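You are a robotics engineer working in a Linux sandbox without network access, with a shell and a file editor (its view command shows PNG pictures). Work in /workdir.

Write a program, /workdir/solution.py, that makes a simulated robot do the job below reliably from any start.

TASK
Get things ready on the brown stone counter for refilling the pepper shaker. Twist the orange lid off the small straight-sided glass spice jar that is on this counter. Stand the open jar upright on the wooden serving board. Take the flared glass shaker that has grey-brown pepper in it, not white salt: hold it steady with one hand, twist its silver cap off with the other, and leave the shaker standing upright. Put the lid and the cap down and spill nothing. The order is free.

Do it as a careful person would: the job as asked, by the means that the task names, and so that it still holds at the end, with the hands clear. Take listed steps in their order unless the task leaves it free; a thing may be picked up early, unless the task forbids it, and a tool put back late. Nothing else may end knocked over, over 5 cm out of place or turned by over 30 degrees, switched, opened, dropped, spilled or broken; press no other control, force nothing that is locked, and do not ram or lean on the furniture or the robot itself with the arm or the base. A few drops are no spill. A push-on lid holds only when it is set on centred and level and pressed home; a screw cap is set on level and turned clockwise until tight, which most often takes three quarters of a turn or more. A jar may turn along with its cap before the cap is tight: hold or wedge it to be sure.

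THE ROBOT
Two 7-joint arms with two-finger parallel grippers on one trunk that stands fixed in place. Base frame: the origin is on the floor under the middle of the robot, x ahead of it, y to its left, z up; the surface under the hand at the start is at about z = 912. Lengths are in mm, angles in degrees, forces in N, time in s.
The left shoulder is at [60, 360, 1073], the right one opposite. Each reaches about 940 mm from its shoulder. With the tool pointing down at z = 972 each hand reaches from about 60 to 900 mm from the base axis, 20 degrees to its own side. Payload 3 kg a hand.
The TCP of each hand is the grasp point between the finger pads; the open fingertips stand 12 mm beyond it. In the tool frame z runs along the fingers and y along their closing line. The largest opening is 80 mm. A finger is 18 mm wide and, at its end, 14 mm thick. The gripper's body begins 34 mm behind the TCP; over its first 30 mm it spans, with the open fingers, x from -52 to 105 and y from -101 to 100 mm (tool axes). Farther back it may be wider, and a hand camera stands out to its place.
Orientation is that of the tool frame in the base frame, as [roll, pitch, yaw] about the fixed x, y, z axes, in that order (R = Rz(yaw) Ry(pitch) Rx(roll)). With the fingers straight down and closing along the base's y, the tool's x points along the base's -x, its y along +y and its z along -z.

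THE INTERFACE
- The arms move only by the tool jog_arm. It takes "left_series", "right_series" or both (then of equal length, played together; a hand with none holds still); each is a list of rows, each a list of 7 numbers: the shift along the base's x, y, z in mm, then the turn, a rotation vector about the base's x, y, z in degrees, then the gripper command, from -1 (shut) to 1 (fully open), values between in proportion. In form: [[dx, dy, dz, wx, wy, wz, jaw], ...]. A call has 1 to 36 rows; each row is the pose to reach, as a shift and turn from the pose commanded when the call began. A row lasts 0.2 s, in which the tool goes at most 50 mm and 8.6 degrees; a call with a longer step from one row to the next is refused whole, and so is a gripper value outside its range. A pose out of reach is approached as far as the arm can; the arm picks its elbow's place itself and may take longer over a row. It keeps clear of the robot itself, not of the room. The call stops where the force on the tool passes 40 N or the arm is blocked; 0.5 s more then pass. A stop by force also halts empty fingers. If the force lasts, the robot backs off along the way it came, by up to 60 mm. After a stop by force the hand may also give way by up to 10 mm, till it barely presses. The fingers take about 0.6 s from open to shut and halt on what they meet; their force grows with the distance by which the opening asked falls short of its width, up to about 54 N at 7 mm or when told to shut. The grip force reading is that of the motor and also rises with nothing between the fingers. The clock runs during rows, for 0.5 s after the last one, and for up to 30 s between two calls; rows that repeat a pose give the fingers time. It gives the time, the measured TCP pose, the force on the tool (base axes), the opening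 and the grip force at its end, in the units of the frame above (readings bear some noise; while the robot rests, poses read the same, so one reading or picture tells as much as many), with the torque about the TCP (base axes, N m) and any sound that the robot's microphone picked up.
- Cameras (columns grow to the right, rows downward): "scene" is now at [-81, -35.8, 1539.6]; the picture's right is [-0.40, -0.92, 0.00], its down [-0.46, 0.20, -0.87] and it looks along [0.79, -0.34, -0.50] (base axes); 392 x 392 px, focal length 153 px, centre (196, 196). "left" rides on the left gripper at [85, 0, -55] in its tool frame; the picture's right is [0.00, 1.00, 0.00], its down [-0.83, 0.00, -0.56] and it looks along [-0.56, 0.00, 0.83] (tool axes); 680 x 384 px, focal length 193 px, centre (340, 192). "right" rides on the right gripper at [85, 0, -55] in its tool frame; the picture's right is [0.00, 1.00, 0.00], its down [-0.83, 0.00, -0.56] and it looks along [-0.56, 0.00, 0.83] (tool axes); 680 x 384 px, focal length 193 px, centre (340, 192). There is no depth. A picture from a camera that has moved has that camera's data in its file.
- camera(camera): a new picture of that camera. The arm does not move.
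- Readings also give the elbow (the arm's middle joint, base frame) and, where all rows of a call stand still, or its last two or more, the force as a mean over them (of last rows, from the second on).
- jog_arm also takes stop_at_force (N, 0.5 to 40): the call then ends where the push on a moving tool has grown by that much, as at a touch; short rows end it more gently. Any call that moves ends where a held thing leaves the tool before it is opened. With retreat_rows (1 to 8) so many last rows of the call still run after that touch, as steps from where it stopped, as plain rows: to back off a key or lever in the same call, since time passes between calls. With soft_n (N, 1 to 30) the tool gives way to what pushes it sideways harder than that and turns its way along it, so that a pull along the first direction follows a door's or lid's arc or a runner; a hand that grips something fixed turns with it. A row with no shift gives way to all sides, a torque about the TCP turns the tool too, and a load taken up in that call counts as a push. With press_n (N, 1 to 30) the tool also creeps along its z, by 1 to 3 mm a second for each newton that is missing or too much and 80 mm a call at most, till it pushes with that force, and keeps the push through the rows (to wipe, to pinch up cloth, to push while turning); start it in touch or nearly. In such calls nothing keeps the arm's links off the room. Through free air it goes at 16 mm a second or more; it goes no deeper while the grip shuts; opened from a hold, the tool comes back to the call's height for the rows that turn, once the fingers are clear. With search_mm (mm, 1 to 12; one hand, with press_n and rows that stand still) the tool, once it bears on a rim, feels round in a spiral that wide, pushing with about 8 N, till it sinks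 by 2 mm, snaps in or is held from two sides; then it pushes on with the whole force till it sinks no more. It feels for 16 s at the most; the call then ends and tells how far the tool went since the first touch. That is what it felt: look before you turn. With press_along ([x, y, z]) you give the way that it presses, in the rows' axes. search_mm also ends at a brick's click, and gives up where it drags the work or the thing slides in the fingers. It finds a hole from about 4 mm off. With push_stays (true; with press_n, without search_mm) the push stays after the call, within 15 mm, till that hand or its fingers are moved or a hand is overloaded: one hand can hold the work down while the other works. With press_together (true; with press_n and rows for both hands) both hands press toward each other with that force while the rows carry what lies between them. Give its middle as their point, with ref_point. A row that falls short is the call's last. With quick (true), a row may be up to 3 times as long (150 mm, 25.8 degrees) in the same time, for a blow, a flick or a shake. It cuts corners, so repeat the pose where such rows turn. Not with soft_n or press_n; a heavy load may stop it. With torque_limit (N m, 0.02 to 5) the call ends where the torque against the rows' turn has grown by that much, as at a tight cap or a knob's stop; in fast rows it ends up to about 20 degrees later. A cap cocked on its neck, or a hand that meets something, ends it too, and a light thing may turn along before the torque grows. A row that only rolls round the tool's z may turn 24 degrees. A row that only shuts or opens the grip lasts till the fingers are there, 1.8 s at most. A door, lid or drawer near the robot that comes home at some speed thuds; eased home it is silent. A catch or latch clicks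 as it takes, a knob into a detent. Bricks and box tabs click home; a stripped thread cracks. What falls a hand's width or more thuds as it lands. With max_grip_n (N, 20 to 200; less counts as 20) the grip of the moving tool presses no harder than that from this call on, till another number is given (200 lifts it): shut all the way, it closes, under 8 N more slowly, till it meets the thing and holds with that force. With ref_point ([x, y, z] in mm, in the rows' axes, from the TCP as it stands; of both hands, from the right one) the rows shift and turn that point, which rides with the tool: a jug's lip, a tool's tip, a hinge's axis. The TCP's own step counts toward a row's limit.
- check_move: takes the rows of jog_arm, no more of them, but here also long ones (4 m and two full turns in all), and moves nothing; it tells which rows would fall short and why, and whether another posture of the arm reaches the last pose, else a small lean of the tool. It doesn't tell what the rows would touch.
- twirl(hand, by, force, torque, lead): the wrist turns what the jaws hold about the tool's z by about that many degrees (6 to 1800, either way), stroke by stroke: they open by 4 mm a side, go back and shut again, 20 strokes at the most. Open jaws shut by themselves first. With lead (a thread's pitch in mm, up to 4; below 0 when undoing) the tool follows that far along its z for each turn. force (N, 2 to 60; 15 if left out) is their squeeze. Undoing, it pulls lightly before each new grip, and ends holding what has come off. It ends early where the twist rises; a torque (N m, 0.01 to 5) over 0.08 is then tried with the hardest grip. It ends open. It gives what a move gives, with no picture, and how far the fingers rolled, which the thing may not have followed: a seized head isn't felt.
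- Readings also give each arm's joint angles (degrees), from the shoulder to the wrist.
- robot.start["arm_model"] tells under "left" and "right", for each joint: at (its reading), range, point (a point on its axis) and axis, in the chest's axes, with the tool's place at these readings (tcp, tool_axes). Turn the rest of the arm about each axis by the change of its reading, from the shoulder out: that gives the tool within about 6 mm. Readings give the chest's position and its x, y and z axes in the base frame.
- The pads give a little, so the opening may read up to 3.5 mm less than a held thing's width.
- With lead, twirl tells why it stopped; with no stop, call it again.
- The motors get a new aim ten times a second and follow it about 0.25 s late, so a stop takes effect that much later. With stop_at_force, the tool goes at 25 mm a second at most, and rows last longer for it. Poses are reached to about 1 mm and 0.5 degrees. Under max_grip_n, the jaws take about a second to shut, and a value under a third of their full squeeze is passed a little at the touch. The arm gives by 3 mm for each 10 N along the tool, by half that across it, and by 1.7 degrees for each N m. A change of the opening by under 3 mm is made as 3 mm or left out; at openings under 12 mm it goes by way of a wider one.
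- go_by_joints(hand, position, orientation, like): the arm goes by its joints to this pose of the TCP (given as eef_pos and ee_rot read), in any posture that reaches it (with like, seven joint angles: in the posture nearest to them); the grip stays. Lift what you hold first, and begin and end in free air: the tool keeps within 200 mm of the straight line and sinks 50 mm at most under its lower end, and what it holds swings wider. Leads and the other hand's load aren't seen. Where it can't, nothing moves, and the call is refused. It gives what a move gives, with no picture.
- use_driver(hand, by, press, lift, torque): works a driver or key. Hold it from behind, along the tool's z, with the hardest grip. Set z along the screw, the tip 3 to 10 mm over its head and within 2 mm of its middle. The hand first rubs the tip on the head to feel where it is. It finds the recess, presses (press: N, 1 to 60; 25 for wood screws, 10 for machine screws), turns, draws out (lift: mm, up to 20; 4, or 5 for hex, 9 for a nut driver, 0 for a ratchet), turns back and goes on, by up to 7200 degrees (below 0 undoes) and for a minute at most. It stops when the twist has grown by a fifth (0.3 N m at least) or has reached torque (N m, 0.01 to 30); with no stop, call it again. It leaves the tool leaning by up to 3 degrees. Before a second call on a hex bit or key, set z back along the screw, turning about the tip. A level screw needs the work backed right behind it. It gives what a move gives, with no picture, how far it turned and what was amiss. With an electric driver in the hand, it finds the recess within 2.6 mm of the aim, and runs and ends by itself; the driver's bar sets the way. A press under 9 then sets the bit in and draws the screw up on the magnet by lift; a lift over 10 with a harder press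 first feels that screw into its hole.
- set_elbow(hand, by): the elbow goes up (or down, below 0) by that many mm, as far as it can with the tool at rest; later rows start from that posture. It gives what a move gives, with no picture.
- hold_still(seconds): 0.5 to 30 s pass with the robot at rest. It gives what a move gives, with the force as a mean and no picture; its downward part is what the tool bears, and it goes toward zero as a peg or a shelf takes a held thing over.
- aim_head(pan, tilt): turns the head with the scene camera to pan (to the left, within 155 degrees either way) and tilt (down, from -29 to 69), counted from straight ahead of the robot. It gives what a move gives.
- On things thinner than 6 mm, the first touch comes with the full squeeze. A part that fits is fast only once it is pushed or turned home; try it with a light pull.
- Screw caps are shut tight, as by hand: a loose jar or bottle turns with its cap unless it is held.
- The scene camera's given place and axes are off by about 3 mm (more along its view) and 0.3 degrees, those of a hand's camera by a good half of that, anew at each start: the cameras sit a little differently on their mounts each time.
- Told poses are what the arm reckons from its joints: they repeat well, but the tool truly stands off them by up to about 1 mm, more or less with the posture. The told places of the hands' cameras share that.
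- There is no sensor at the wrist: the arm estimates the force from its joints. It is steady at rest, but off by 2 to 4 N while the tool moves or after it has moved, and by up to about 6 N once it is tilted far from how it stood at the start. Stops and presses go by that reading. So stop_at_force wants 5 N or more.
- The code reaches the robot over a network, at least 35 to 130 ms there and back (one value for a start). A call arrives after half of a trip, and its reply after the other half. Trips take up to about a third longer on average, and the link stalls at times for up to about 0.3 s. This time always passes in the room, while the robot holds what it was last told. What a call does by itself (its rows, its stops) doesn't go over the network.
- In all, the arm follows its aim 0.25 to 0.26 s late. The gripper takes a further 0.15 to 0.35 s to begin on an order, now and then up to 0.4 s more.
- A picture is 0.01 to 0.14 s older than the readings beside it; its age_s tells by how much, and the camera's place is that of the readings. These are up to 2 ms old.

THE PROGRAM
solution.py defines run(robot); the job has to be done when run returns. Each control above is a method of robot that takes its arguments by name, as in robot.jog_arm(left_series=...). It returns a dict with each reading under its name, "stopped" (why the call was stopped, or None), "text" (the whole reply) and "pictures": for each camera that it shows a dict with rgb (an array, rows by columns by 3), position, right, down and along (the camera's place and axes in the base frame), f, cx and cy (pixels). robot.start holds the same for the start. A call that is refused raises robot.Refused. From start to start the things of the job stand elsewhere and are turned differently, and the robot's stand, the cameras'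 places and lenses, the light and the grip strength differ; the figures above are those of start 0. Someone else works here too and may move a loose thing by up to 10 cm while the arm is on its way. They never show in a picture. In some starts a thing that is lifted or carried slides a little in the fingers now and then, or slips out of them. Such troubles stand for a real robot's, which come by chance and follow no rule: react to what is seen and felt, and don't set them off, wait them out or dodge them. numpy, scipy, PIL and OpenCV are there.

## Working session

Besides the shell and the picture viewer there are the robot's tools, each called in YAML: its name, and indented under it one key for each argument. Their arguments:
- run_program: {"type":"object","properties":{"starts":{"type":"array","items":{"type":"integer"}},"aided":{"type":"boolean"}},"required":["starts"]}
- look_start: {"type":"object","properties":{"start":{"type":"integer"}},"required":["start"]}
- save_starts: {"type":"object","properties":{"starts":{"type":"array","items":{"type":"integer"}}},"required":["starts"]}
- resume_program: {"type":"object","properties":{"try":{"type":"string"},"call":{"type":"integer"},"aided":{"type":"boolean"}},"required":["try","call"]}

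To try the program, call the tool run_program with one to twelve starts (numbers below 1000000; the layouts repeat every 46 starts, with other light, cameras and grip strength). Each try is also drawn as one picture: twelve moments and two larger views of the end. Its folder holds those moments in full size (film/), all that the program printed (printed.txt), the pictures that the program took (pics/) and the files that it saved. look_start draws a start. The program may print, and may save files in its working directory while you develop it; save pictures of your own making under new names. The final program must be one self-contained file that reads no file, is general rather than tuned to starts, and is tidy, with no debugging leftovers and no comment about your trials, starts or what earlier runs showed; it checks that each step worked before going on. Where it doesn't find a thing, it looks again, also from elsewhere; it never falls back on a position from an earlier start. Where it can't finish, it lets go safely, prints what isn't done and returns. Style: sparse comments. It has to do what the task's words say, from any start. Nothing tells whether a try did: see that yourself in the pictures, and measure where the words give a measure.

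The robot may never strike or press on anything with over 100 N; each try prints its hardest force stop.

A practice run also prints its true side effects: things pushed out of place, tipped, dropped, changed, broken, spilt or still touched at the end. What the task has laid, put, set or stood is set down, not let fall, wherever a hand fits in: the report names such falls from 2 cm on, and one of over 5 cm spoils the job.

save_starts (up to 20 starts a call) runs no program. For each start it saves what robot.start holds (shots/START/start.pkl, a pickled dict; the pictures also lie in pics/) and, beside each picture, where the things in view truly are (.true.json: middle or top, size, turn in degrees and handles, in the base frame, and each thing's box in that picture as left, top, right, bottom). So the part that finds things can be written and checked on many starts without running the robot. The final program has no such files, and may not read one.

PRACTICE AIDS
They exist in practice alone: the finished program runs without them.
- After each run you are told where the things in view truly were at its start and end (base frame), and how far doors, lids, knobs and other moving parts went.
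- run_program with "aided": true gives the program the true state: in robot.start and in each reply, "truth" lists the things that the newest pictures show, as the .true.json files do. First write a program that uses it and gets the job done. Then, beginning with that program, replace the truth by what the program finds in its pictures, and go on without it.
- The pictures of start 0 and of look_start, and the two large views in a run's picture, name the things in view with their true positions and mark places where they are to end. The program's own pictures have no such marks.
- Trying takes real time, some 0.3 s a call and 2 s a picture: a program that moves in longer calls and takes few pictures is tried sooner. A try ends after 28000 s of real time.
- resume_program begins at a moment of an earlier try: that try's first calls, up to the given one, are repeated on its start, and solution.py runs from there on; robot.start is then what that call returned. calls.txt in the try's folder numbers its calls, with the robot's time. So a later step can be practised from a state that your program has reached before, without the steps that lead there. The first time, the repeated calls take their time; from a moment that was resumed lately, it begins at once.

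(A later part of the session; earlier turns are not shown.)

```bash
cd /workdir; cat dev/p1.py; cat dev/p4.py
```

```text
"""Open the spice jar and the pepper shaker.

The right hand's camera maps the counter by stereo. The right hand brings each vessel to the counter's
front edge, where the left hand holds it while the top is unscrewed and laid down; then the right hand
stands it in its place. Everything is carried just above the surface, so that a slip does little harm.
"""
from collections import Counter
from dataclasses import dataclass

import cv2
import numpy as np
from scipy import ndimage
from scipy.sparse import csgraph, csr_matrix
from scipy.spatial.transform import Rotation

COUNTER = 912.0
BOARD = COUNTER + 20
BOARD_SIZE = np.array([290.0, 162.0])
CELL = 5.0
ORIGIN = np.array([150.0, -950.0, COUNTER])
SHAPE = (180, 230, 100)
GRID = ORIGIN[:2] + CELL * np.moveaxis(np.indices(SHAPE[:2]), 0, -1)
UP = np.array([0.0, 0.0, 1.0])


@dataclass(frozen=True)
class Thing:
    """Sizes in mm. It is gripped `grip` above its foot, where it is `width` wide."""
    name: str
    top: str
    radius: float
    height: float
    grip: float
    width: float


@dataclass(frozen=True)
class Vessel:
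    shut: Thing
    open: Thing
    cover: Thing
    barrel: float


JAR = Vessel(Thing("spice jar", "orange", 21.5, 103.0, 80.0, 42.0),
             Thing("open spice jar", "mouth", 21.5, 100.0, 74.0, 42.0),
             Thing("lid", "orange", 19.0, 18.0, 15.5, 38.0), 42.0)
SHAKER = Vessel(Thing("pepper shaker", "holes", 28.5, 102.4, 98.0, 40.5),
                Thing("open pepper shaker", "mouth", 28.5, 100.0, 92.0, 33.3),
                Thing("cap", "holes", 20.5, 15.0, 12.5, 40.5), 55.4)
SHUT, COVERS = {JAR.shut: JAR, SHAKER.shut: SHAKER}, (JAR.cover, SHAKER.cover)


class Trouble(Exception):
    pass


def at_height(xy, z):
    xy = np.asarray(xy, float)[..., :2]
    return np.concatenate([xy, np.broadcast_to(z, xy.shape[:-1])[..., None]], -1)


def ring(radius, count):
    angles = np.arange(count) * 2 * np.pi / count
    return radius * np.stack([np.cos(angles), np.sin(angles), 0 * angles], -1)


def length(v):
    return np.linalg.norm(v, axis=-1)


def blur(image, sigma):
    return cv2.GaussianBlur(image.astype(np.float32), (0, 0), sigma)


# Pictures

def unblocked():
    """Pixels of a hand camera that the open gripper leaves free."""
    mask = np.ones((384, 680), np.uint8)
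    mask[332:] = 0
    finger = np.array([(222, 234), (276, 234), (276, 298), (228, 340), (116, 340)])
    cv2.fillPoly(mask, [finger, finger * [-1, 1] + [680, 0]], 0)
    return mask


UNBLOCKED = unblocked()


@dataclass
class View:
    image: np.ndarray
    position: np.ndarray
    axes: np.ndarray
    lens: np.ndarray

    @classmethod
    def of(cls, picture, shift=0.0):
        u, _, vt = np.linalg.svd([picture[k] for k in ("right", "down", "along")])
        lens = [[picture["f"], 0, picture["cx"] - 0.5], [0, picture["f"], picture["cy"] - 0.5], [0, 0, 1]]
        return cls(np.asarray(picture["rgb"], np.uint8), np.add(picture["position"], shift), u @ vt, np.array(lens))

    def project(self, points):
        q = (points - self.position) @ (self.lens @ self.axes).T
        return q[..., :2] / np.maximum(q[..., 2:], 1e-3), q[..., 2]

    def rays(self, pixels):
        return at_height(pixels, 1.0) @ np.linalg.inv(self.lens @ self.axes).T

    def colours(self, points):
        """Colours at a 2D array of points; NaN where the picture doesn't show them."""
        pixels = np.clip(self.project(points)[0], -9, 999).astype(np.float32)
        rgb = cv2.remap(self.image.astype(np.float32), pixels, None, cv2.INTER_LINEAR, borderMode=cv2.BORDER_REPLICATE)
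        rgb[cv2.remap(UNBLOCKED, pixels, None, cv2.INTER_NEAREST) == 0] = np.nan
        return rgb


def crossing(origins, directions):
    """The point nearest to all of these lines."""
    across = [np.eye(3) - np.outer(d, d) / (d @ d) for d in directions]
    return np.linalg.solve(sum(across), sum(m @ o for m, o in zip(across, origins)))


def mount_error(view, tcp, axes):
    """How far the camera sits from its told place (tool axes), by the corners of the open finger pads."""
    grey = blur(view.image.mean(2), 0.8)
    tried = np.mgrid[218:246:0.125, 260:284:0.125].reshape(2, -1).T
    corners, rays = [], []
    for side in (-1, 1):
        def brightness(q):
            return ndimage.map_coordinates(grey, [q[..., 1] - 0.5, 339.5 + side * (340 - q[..., 0])], order=1)

        score = 0
        for edge in np.array([(11.6, -26.5), (11.2, 20.2)]):
            line = tried[:, None] + np.linspace(0.15, 0.9, 12)[:, None] * edge
            step = 1.2 * np.array([abs(edge[1]), -edge[0] * np.sign(edge[1])]) / length(edge)
            score = score + np.sqrt(np.maximum((brightness(line - step) - brightness(line + step)).mean(1), 0))
        u, v = tried[score.argmax()]
        corners.append(tcp + axes @ [11.1, 47.0 * side, -7.1])
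        rays.append(view.rays([339.5 + side * (340 - u), v - 0.5]))
    error = axes.T @ (crossing(corners, rays) - view.position)
    return error if length(error) < 9 else np.zeros(3)


def depth_view(a, b, span=112):
    """Depths from two pictures taken side by side."""
    if (b.position - a.position) @ a.axes[0] < 0:
        a, b = b, a
    base = b.position - a.position
    down = np.cross(a.axes[2], base)
    axes = np.array([v / length(v) for v in (base, down, np.cross(base, down))])
    images, masks = [], []
    for view in (a, b):
        warp = a.lens @ axes @ np.linalg.inv(view.lens @ view.axes)
        image = cv2.warpPerspective(view.image, warp, (680, 384), borderMode=cv2.BORDER_REPLICATE)
        images.append(cv2.copyMakeBorder(image, 0, 0, span, 0, cv2.BORDER_CONSTANT))
        masks.append(cv2.warpPerspective(UNBLOCKED, warp, (680, 384), flags=cv2.INTER_NEAREST) > 0)
    matcher = cv2.StereoSGBM_create(0, span, 5, P1=600, P2=2400, disp12MaxDiff=1, uniquenessRatio=10,
                                    speckleWindowSize=40, speckleRange=1, mode=cv2.STEREO_SGBM_MODE_SGBM_3WAY)
    shift = matcher.compute(*images)[:, span:] / 16
    rows, columns = np.indices(shift.shape)
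    partner = np.round(columns - shift).astype(int)
    good = (shift > 1) & (partner >= 0) & masks[0] & masks[1][rows, partner.clip(0, 679)]
    return View(np.where(good, a.lens[0, 0] * length(base) / np.maximum(shift, 1), np.nan), a.position, axes, a.lens)


def cloud(sweeps):
    """Points above the floor on which several picture pairs agree."""
    depths = [depth_view(a, b) for sweep in sweeps for a, b in zip(sweep, sweep[1:])]
    pixels = np.moveaxis(np.indices((680, 384)), 0, -1)[::2, ::2]
    points = np.concatenate([(d.position + d.rays(pixels) * d.image.T[::2, ::2, None]).reshape(-1, 3) for d in depths])
    low = ORIGIN - [0, 0, 12]
    points = points[((points > low) & (points < low + CELL * (np.array(SHAPE) - 1))).all(1)]
    cubes = np.ravel_multi_index(((points - low) // 3).astype(int).T, (500,) * 3)
    points = points[np.unique(cubes, return_index=True)[1]]
    agree, beyond = np.zeros((2, len(points)))
    for d in depths:
        uv, z = d.project(points)
        seen = np.flatnonzero(((uv > 0) & (uv < [679, 383])).all(1))
        u, v = np.round(uv[seen]).astype(int).T
        gap = (d.image[v, u] - z[seen]) / (4 + z[seen] ** 2 / 25000)
        agree[seen] += abs(gap) < 1
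        beyond[seen] += gap > 1
    return points[(agree >= 2) & (agree > 0.6 * beyond)]


def cell_of(points):
    index = np.round((points - ORIGIN[:points.shape[-1]]) / CELL).astype(int)
    return tuple(index[..., k].clip(0, SHAPE[k] - 1) for k in range(points.shape[-1]))


def height_map(sweeps):
    points, heights = cloud(sweeps), np.zeros(SHAPE[:2])
    np.maximum.at(heights, cell_of(points[:, :2]), points[:, 2])
    return ndimage.grey_opening(heights, 2)


def consensus(views, points):
    """The median of what the pictures show at these points."""
    stack = np.sort([view.colours(points) for view in views], 0)
    count = np.isfinite(stack).sum(0, keepdims=True)
    return np.nan_to_num(np.take_along_axis(stack, np.maximum(count - 1, 0) // 2, 0)[0])


def square(half, step):
    count = round(half / step)
    return step * np.moveaxis(np.indices((2 * count + 1,) * 2) - count, 0, -1)


def best_match(feature, models, step):
    """Offset from the middle and correlation of the best of the models."""
    scores = np.max([cv2.matchTemplate(feature, m.astype(np.float32), cv2.TM_CCOEFF_NORMED) for m in models], 0)
    best = np.array(np.unravel_index(scores.argmax(), scores.shape))
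    return at_height(step * (best - len(scores) // 2), 0.0), float(scores.max())


def orangeness(rgb, stone):
    """How orange a colour is, with the stone's colour taking out the camera's cast."""
    r, g, b = np.moveaxis(rgb / stone + 0.1, -1, 0)
    return (r + g - 2 * b) / (r + g + b)


def inset(mask):
    return CELL * (ndimage.distance_transform_edt(mask) - 0.5)


def board_outline(wood):
    """The rectangle of the board's size that fits the wood best."""
    def depth(offsets, angle):
        c, s = np.cos(angle), np.sin(angle)
        return (BOARD_SIZE / 2 - abs(offsets @ [[c, -s], [s, c]])).min(-1)

    def fit(angle):
        inside = depth(square(185, CELL), angle)
        model = (inside / CELL * 2).clip(-1, 1) * (inside > -20)
        return cv2.filter2D(np.float32(wood), -1, model, borderType=cv2.BORDER_CONSTANT)

    angles = np.radians(np.arange(0, 180, 1.5))
    scores = np.array([fit(angle) for angle in angles])
    if scores.max() < 0.3 * BOARD_SIZE.prod() / CELL ** 2:
        raise Trouble("the serving board isn't to be found")
    turn, *middle = np.unravel_index(scores.argmax(), scores.shape)
    return depth(GRID - GRID[tuple(middle)], angles[turn]) > 0


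def inner_corner(heights):
    """Where the counter's front edge meets its wing on the right."""
    covered = ndimage.binary_opening(heights > 0, iterations=2)
    front = np.median(GRID[covered.argmax(0), 0, 0][abs(GRID[0, :, 1] + 250) < 190]) + CELL / 2
    wing = covered[abs(GRID[:, 0, 0] - front + 35) < 15] & (GRID[0, :, 1] < -300)
    return np.array([front, np.median([GRID[0, row, 1].max(initial=-950) for row in wing])])


def wooden(rgb, stone):
    r, g, b = np.moveaxis(rgb / stone + 0.05, -1, 0)
    return r > 1.45 * b


class Scene:
    """What stands on the counter. `plank` is the board's outline, `wood` the part of it that is bare."""

    def __init__(self, views, heights):
        self.views, self.heights = views, heights
        level = ndimage.binary_closing((heights > 0) & (heights < COUNTER + 16))
        low, high = self.plan(COUNTER), self.plan(BOARD)
        self.colour = np.median(low[level & (abs(GRID[..., 1] + 300) < 250)], 0)
        wood = ndimage.binary_opening(wooden(low, self.colour) & wooden(high, self.colour))
        self.plank = board_outline(wood)
        self.wood = wood & self.plank

    def plan(self, z):
        fine = consensus(self.views, at_height(cv2.resize(GRID, None, fx=2, fy=2), z))
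        return cv2.resize(fine, SHAPE[1::-1], interpolation=cv2.INTER_AREA)

    def level(self, point):
        return BOARD if self.plank[cell_of(point[:2])] else COUNTER

    def uprights(self):
        """Tops of the slim things that stand about as tall as a jar."""
        heights = self.heights
        peak = ndimage.median_filter(heights, 5)
        around = length(square(50, CELL))
        drop = peak - ndimage.percentile_filter(heights, 65, footprint=abs(around - 46) < 4)
        labels, count = ndimage.label((abs(peak - COUNTER - 108) < 26) & (drop > 45))
        tops = []
        for k in range(1, count + 1):
            top = (labels == k) & (peak > peak[labels == k].max() - 10)
            if top.sum() >= 12:
                tops.append(at_height(GRID[top].mean(0), np.median(peak[top])))
        return tops

    def humps(self):
        """Middles of the things on the counter that are about as large as a lid."""
        labels, count = ndimage.label(ndimage.binary_opening(self.heights > COUNTER + 13, iterations=2))
        blobs = [labels == k for k in range(1, count + 1)]
        return [GRID[b].mean(0) for b in blobs if 25 < b.sum() < 150 and self.heights[b].max() < COUNTER + 55]

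    def best_views(self, top, point, slant=0.0):
        """The nearest pictures that show a point of an upright thing, at least so much from the side."""
        def cost(view):
            way = view.position - top
            sight = top + np.linspace(0.15, 1, 60)[:, None] * way
            hidden = (tall[cell_of(sight[:, :2])] > sight[:, 2]).any() or length(way[:2]) < slant * way[2]
            return length(way) + 300 * hidden + 999 * np.isnan(view.colours(point[None, None])).any()

        tall = ndimage.maximum_filter(self.heights, 7)
        return sorted(self.views, key=cost)[:11]

    def identify(self, top):
        """Which shut vessel the upright thing is, if any, and how round its top looks."""
        def colour(point, slant):
            return np.median(consensus(self.best_views(top, point, slant), (point + ring(8, 12))[None])[0], 0)

        grey = np.log(consensus(self.best_views(top, top), top + at_height(square(38, 1), 0.0)).mean(2) + 10)
        roundness = best_match(blur(grey, 1), [blur(length(square(28, 1)) < 20, 1.5)], 1)[1]
        if orangeness(colour(top, 0.0), self.colour) > 0.3:
            return JAR.shut, roundness
        peppery = 0.8 < (colour(top - 78 * UP, 0.4) / self.colour).mean() < 2.0
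        return SHAKER.shut if peppery and roundness > 0.55 else None, roundness

    def standing(self, thing):
        return [at_height(top, self.level(top) + thing.height) for top in self.uprights()]

    def find(self, thing):
        """The top of a shut vessel, or None."""
        tops = self.standing(thing)
        found = [(roundness, k) for k, (kind, roundness) in enumerate(map(self.identify, tops)) if kind is thing]
        return tops[max(found)[1]] if found else None

    def candidates(self, thing, last):
        """Tops of what may be a cover or an open vessel. Stereo can miss clear glass, so its rim is sought too."""
        if thing in COVERS:
            return [at_height(spot, COUNTER + thing.height) for spot in self.humps()]
        tops = self.standing(thing)
        for level in (COUNTER, BOARD):
            top, score = locate(self.views, thing, at_height(last, level + thing.height), self.colour, 125)
            if score > 0.4 and self.level(top) == level:
                tops.append(top)
        return tops


def locate(views, thing, guess, stone, reach):
    """The middle of a thing's top on the level of the guess, and how well it matches."""
    step, half = 0.4 if reach < 50 else 0.8, {"orange": 42, "holes": 12.4, "mouth": 19.2}[thing.top]
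    spots = square(half, step)
    points = guess + at_height(square(half + reach, step), 0.0)
    total = count = 0
    for view in views:
        rgb = view.colours(points)
        total, count = total + np.nan_to_num(rgb), count + np.isfinite(rgb[..., :1])
    if not count[len(count) // 2, len(count) // 2]:
        return guess, 0.0
    nearest = tuple(ndimage.distance_transform_edt(count[..., 0] == 0, return_distances=False, return_indices=True))
    rgb = total[nearest] / count[nearest]
    grey = np.log(rgb.mean(2) + 10)

    def detail(image):
        return blur(image, 1.7) - blur(image, 6)

    def orientation(vectors, floor):
        doubled = (vectors @ [1, 1j]) ** 2 / (length(vectors) ** 2 + floor ** 2 + 1e-12)
        return np.dstack([doubled.real, doubled.imag]).astype(np.float32)

    if thing.top == "orange":
        feature = detail(np.maximum(rgb / stone @ [1, 1, -2], 0) + 0.01 * grey)
        sight = views[0].position - guess
        shares = [depth / (sight[2] + depth) for depth in np.linspace(1, 17.5, 7)]
        discs = [((19 * (1 - s) - length(spots - s * sight[:2])) / step + 0.5).clip(0, 1) for s in shares]
        models = [detail(np.max(discs, 0))]
    elif thing.top == "holes":
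        feature = detail(-grey)
        patterns = [[(0, 0), *ring(8.7, 72)[first::12, :2]] for first in range(12)]
        models = [detail(sum(length(spots - hole) < 1.3 for hole in pattern)) for pattern in patterns]
    else:
        slopes = np.dstack(np.gradient(blur(grey, 0.6 / step)))
        feature = orientation(slopes, 2 * np.median(length(slopes)))
        models = [orientation(spots, 0) * np.exp(-((length(spots) - 15.6) / 1.8) ** 2)[..., None]]
    offset, score = best_match(feature, models, step)
    return guess + offset, score


# ---- dev logger
import time, functools, traceback
LOG = open('log.txt', 'w')
np.set_printoptions(precision=1, suppress=True, linewidth=200)
def log(*a): print(*a, file=LOG, flush=True)
STD = ('clock', 'left_', 'right_', 'chest', 'head pan', 'left joints allow', 'right joints allow')
class Spy:
    def __init__(s, r): s.r = r; s.start = r.start; s.Refused = r.Refused; s.n = 0; s.T = {}; s.quiet = False
    def __getattr__(s, name):
        def f(**k):
            r = getattr(s.r, name)(**k); s.n += 1
            t = r.get('truth')
            if t:
                t = t.get('things', t) if isinstance(t, dict) else t
                for q in t:
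                    n = q['name']; c = np.array([*q['centre'], q.get('tilt') or 0], float)
                    if sum(o['name'] == n for o in t) > 1 or any(w in n for w in ('tealight', 'sponge', 'drawer', 'knob')): continue
                    if n in s.T and abs(c - s.T[n]).max() > 1.5 or n not in s.T and n in ('spice jar', 'pepper shaker', 'wooden serving board'):
                        log('   TRUTH', s.n, n, c); s.T[n] = c
                    s.T.setdefault(n, c)
            if 'left_eef_pos' in r:
                extra = [l[:160] for l in r['text'].split('\n') if not l.startswith(STD) and not l.startswith('stopped')]
                h = 'left' if 'left_series' in k or k.get('hand') == 'left' else 'right'; o = 'left' if h == 'right' else 'right'
                e = np.array(r['right_elbow']) - RIGHT_SHOULDER; w = np.array(r['right_eef_pos']) - RIGHT_SHOULDER
                info = 'swing %.0f' % ((w[0] * e[1] - w[1] * e[0]) / np.hypot(*w[:2])) + (' Q' + str(np.round(r['right_joint angles']).astype(int)) if abs(r['right_joint angles'][2]) > 60 else '') if h == 'right' else 'q ' + str(np.round(r['left_joint angles']).astype(int))
                if name == 'set_elbow': log('   ELBOW', s.n, s.last, '->', info, r[h + '_elbow'], r['stopped'] or ''); extra = []
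                s.last = info
                if (not s.quiet or extra or r['stopped']) and name != 'set_elbow':
                    log(s.n, 't', r['clock'], h[0].upper(), r[h + '_eef_pos'], 'yaw %.0f' % (r[h + '_ee_rot'][2] % 360 - 180), 'w', r[h + '_width'], 'g', r[h + '_grasp_force'], 'F', r[h + '_wrist_force'], info, '| w', r[o + '_width'], 'STOP ' + str(r['stopped'])[:90] if r['stopped'] else '', extra or '')
            elif not s.quiet and name != 'camera': log(s.n, name)
            return r
        return f
def trace(owner, name, show=True):
    g = owner[name] if isinstance(owner, dict) else getattr(owner, name)
    def f(*a, **k):
        t = time.process_time()
        if not show: log('==', name, *[x.name for x in a if isinstance(x, Thing)])
        if name == 'survey': SPY.quiet = True
        try: r = g(*a, **k)
        except Trouble as e: log('   TROUBLE in', name, e); raise
        finally:
            if name == 'survey': SPY.quiet = False
        if name == 'survey': log('   corner', a[0].corner, {t.name + ('' if t in a[0].sighted else ' UNSEEN'): p for t, p in a[0].places.items()})
        if show:
            extra = ''
            if name == 'way':
                P = np.concatenate([np.linspace(p, q, 30) for p, q in zip(r, r[1:])]); extra = 'room %.0f' % a[0].space.room(P, *a[0].hand).min()
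            if name in ('choose_grasp', 'choose_spot'): extra = 'room %.0f' % a[0].column(r, 80)
            if name == 'locate': extra = a[1].name + ' moved %.1f' % length(r[0] - a[2])
            log('  ', name, str(r.round().astype(int).tolist() if name == 'way' else r).replace('array', '').replace('  ', ' '), extra, '%.1fs' % (time.process_time() - t))
        return r
    if isinstance(owner, dict): owner[name] = f
    else: setattr(owner, name, f)
for n in 'survey pick carry set_down steady uncover unscrew take_over shift search let_go attend'.split(): trace(Job, n, False)
for n in 'choose_grasp choose_hold choose_spot measure'.split(): trace(Job, n)
trace(Roadmap, 'way'); trace(globals(), 'locate')
_run = run
def run(robot):
    global SPY
    SPY = Spy(robot); _run(SPY)
```

```bash
cd /workdir/dev; sed -i 's/    r, g, b = np.moveaxis(rgb \/ stone + 0.05, -1, 0)/    r, _, b = np.moveaxis(rgb \/ stone + 0.05, -1, 0)/' p1.py; grep -n "0.05, -1, 0" p1.py; cat p1.py p2.py p3.py p4.py > ../solution.py; cd ..; python -c "import solution" ; rm -f log.txt
```

```text
255:    r, _, b = np.moveaxis(rgb / stone + 0.05, -1, 0)
```

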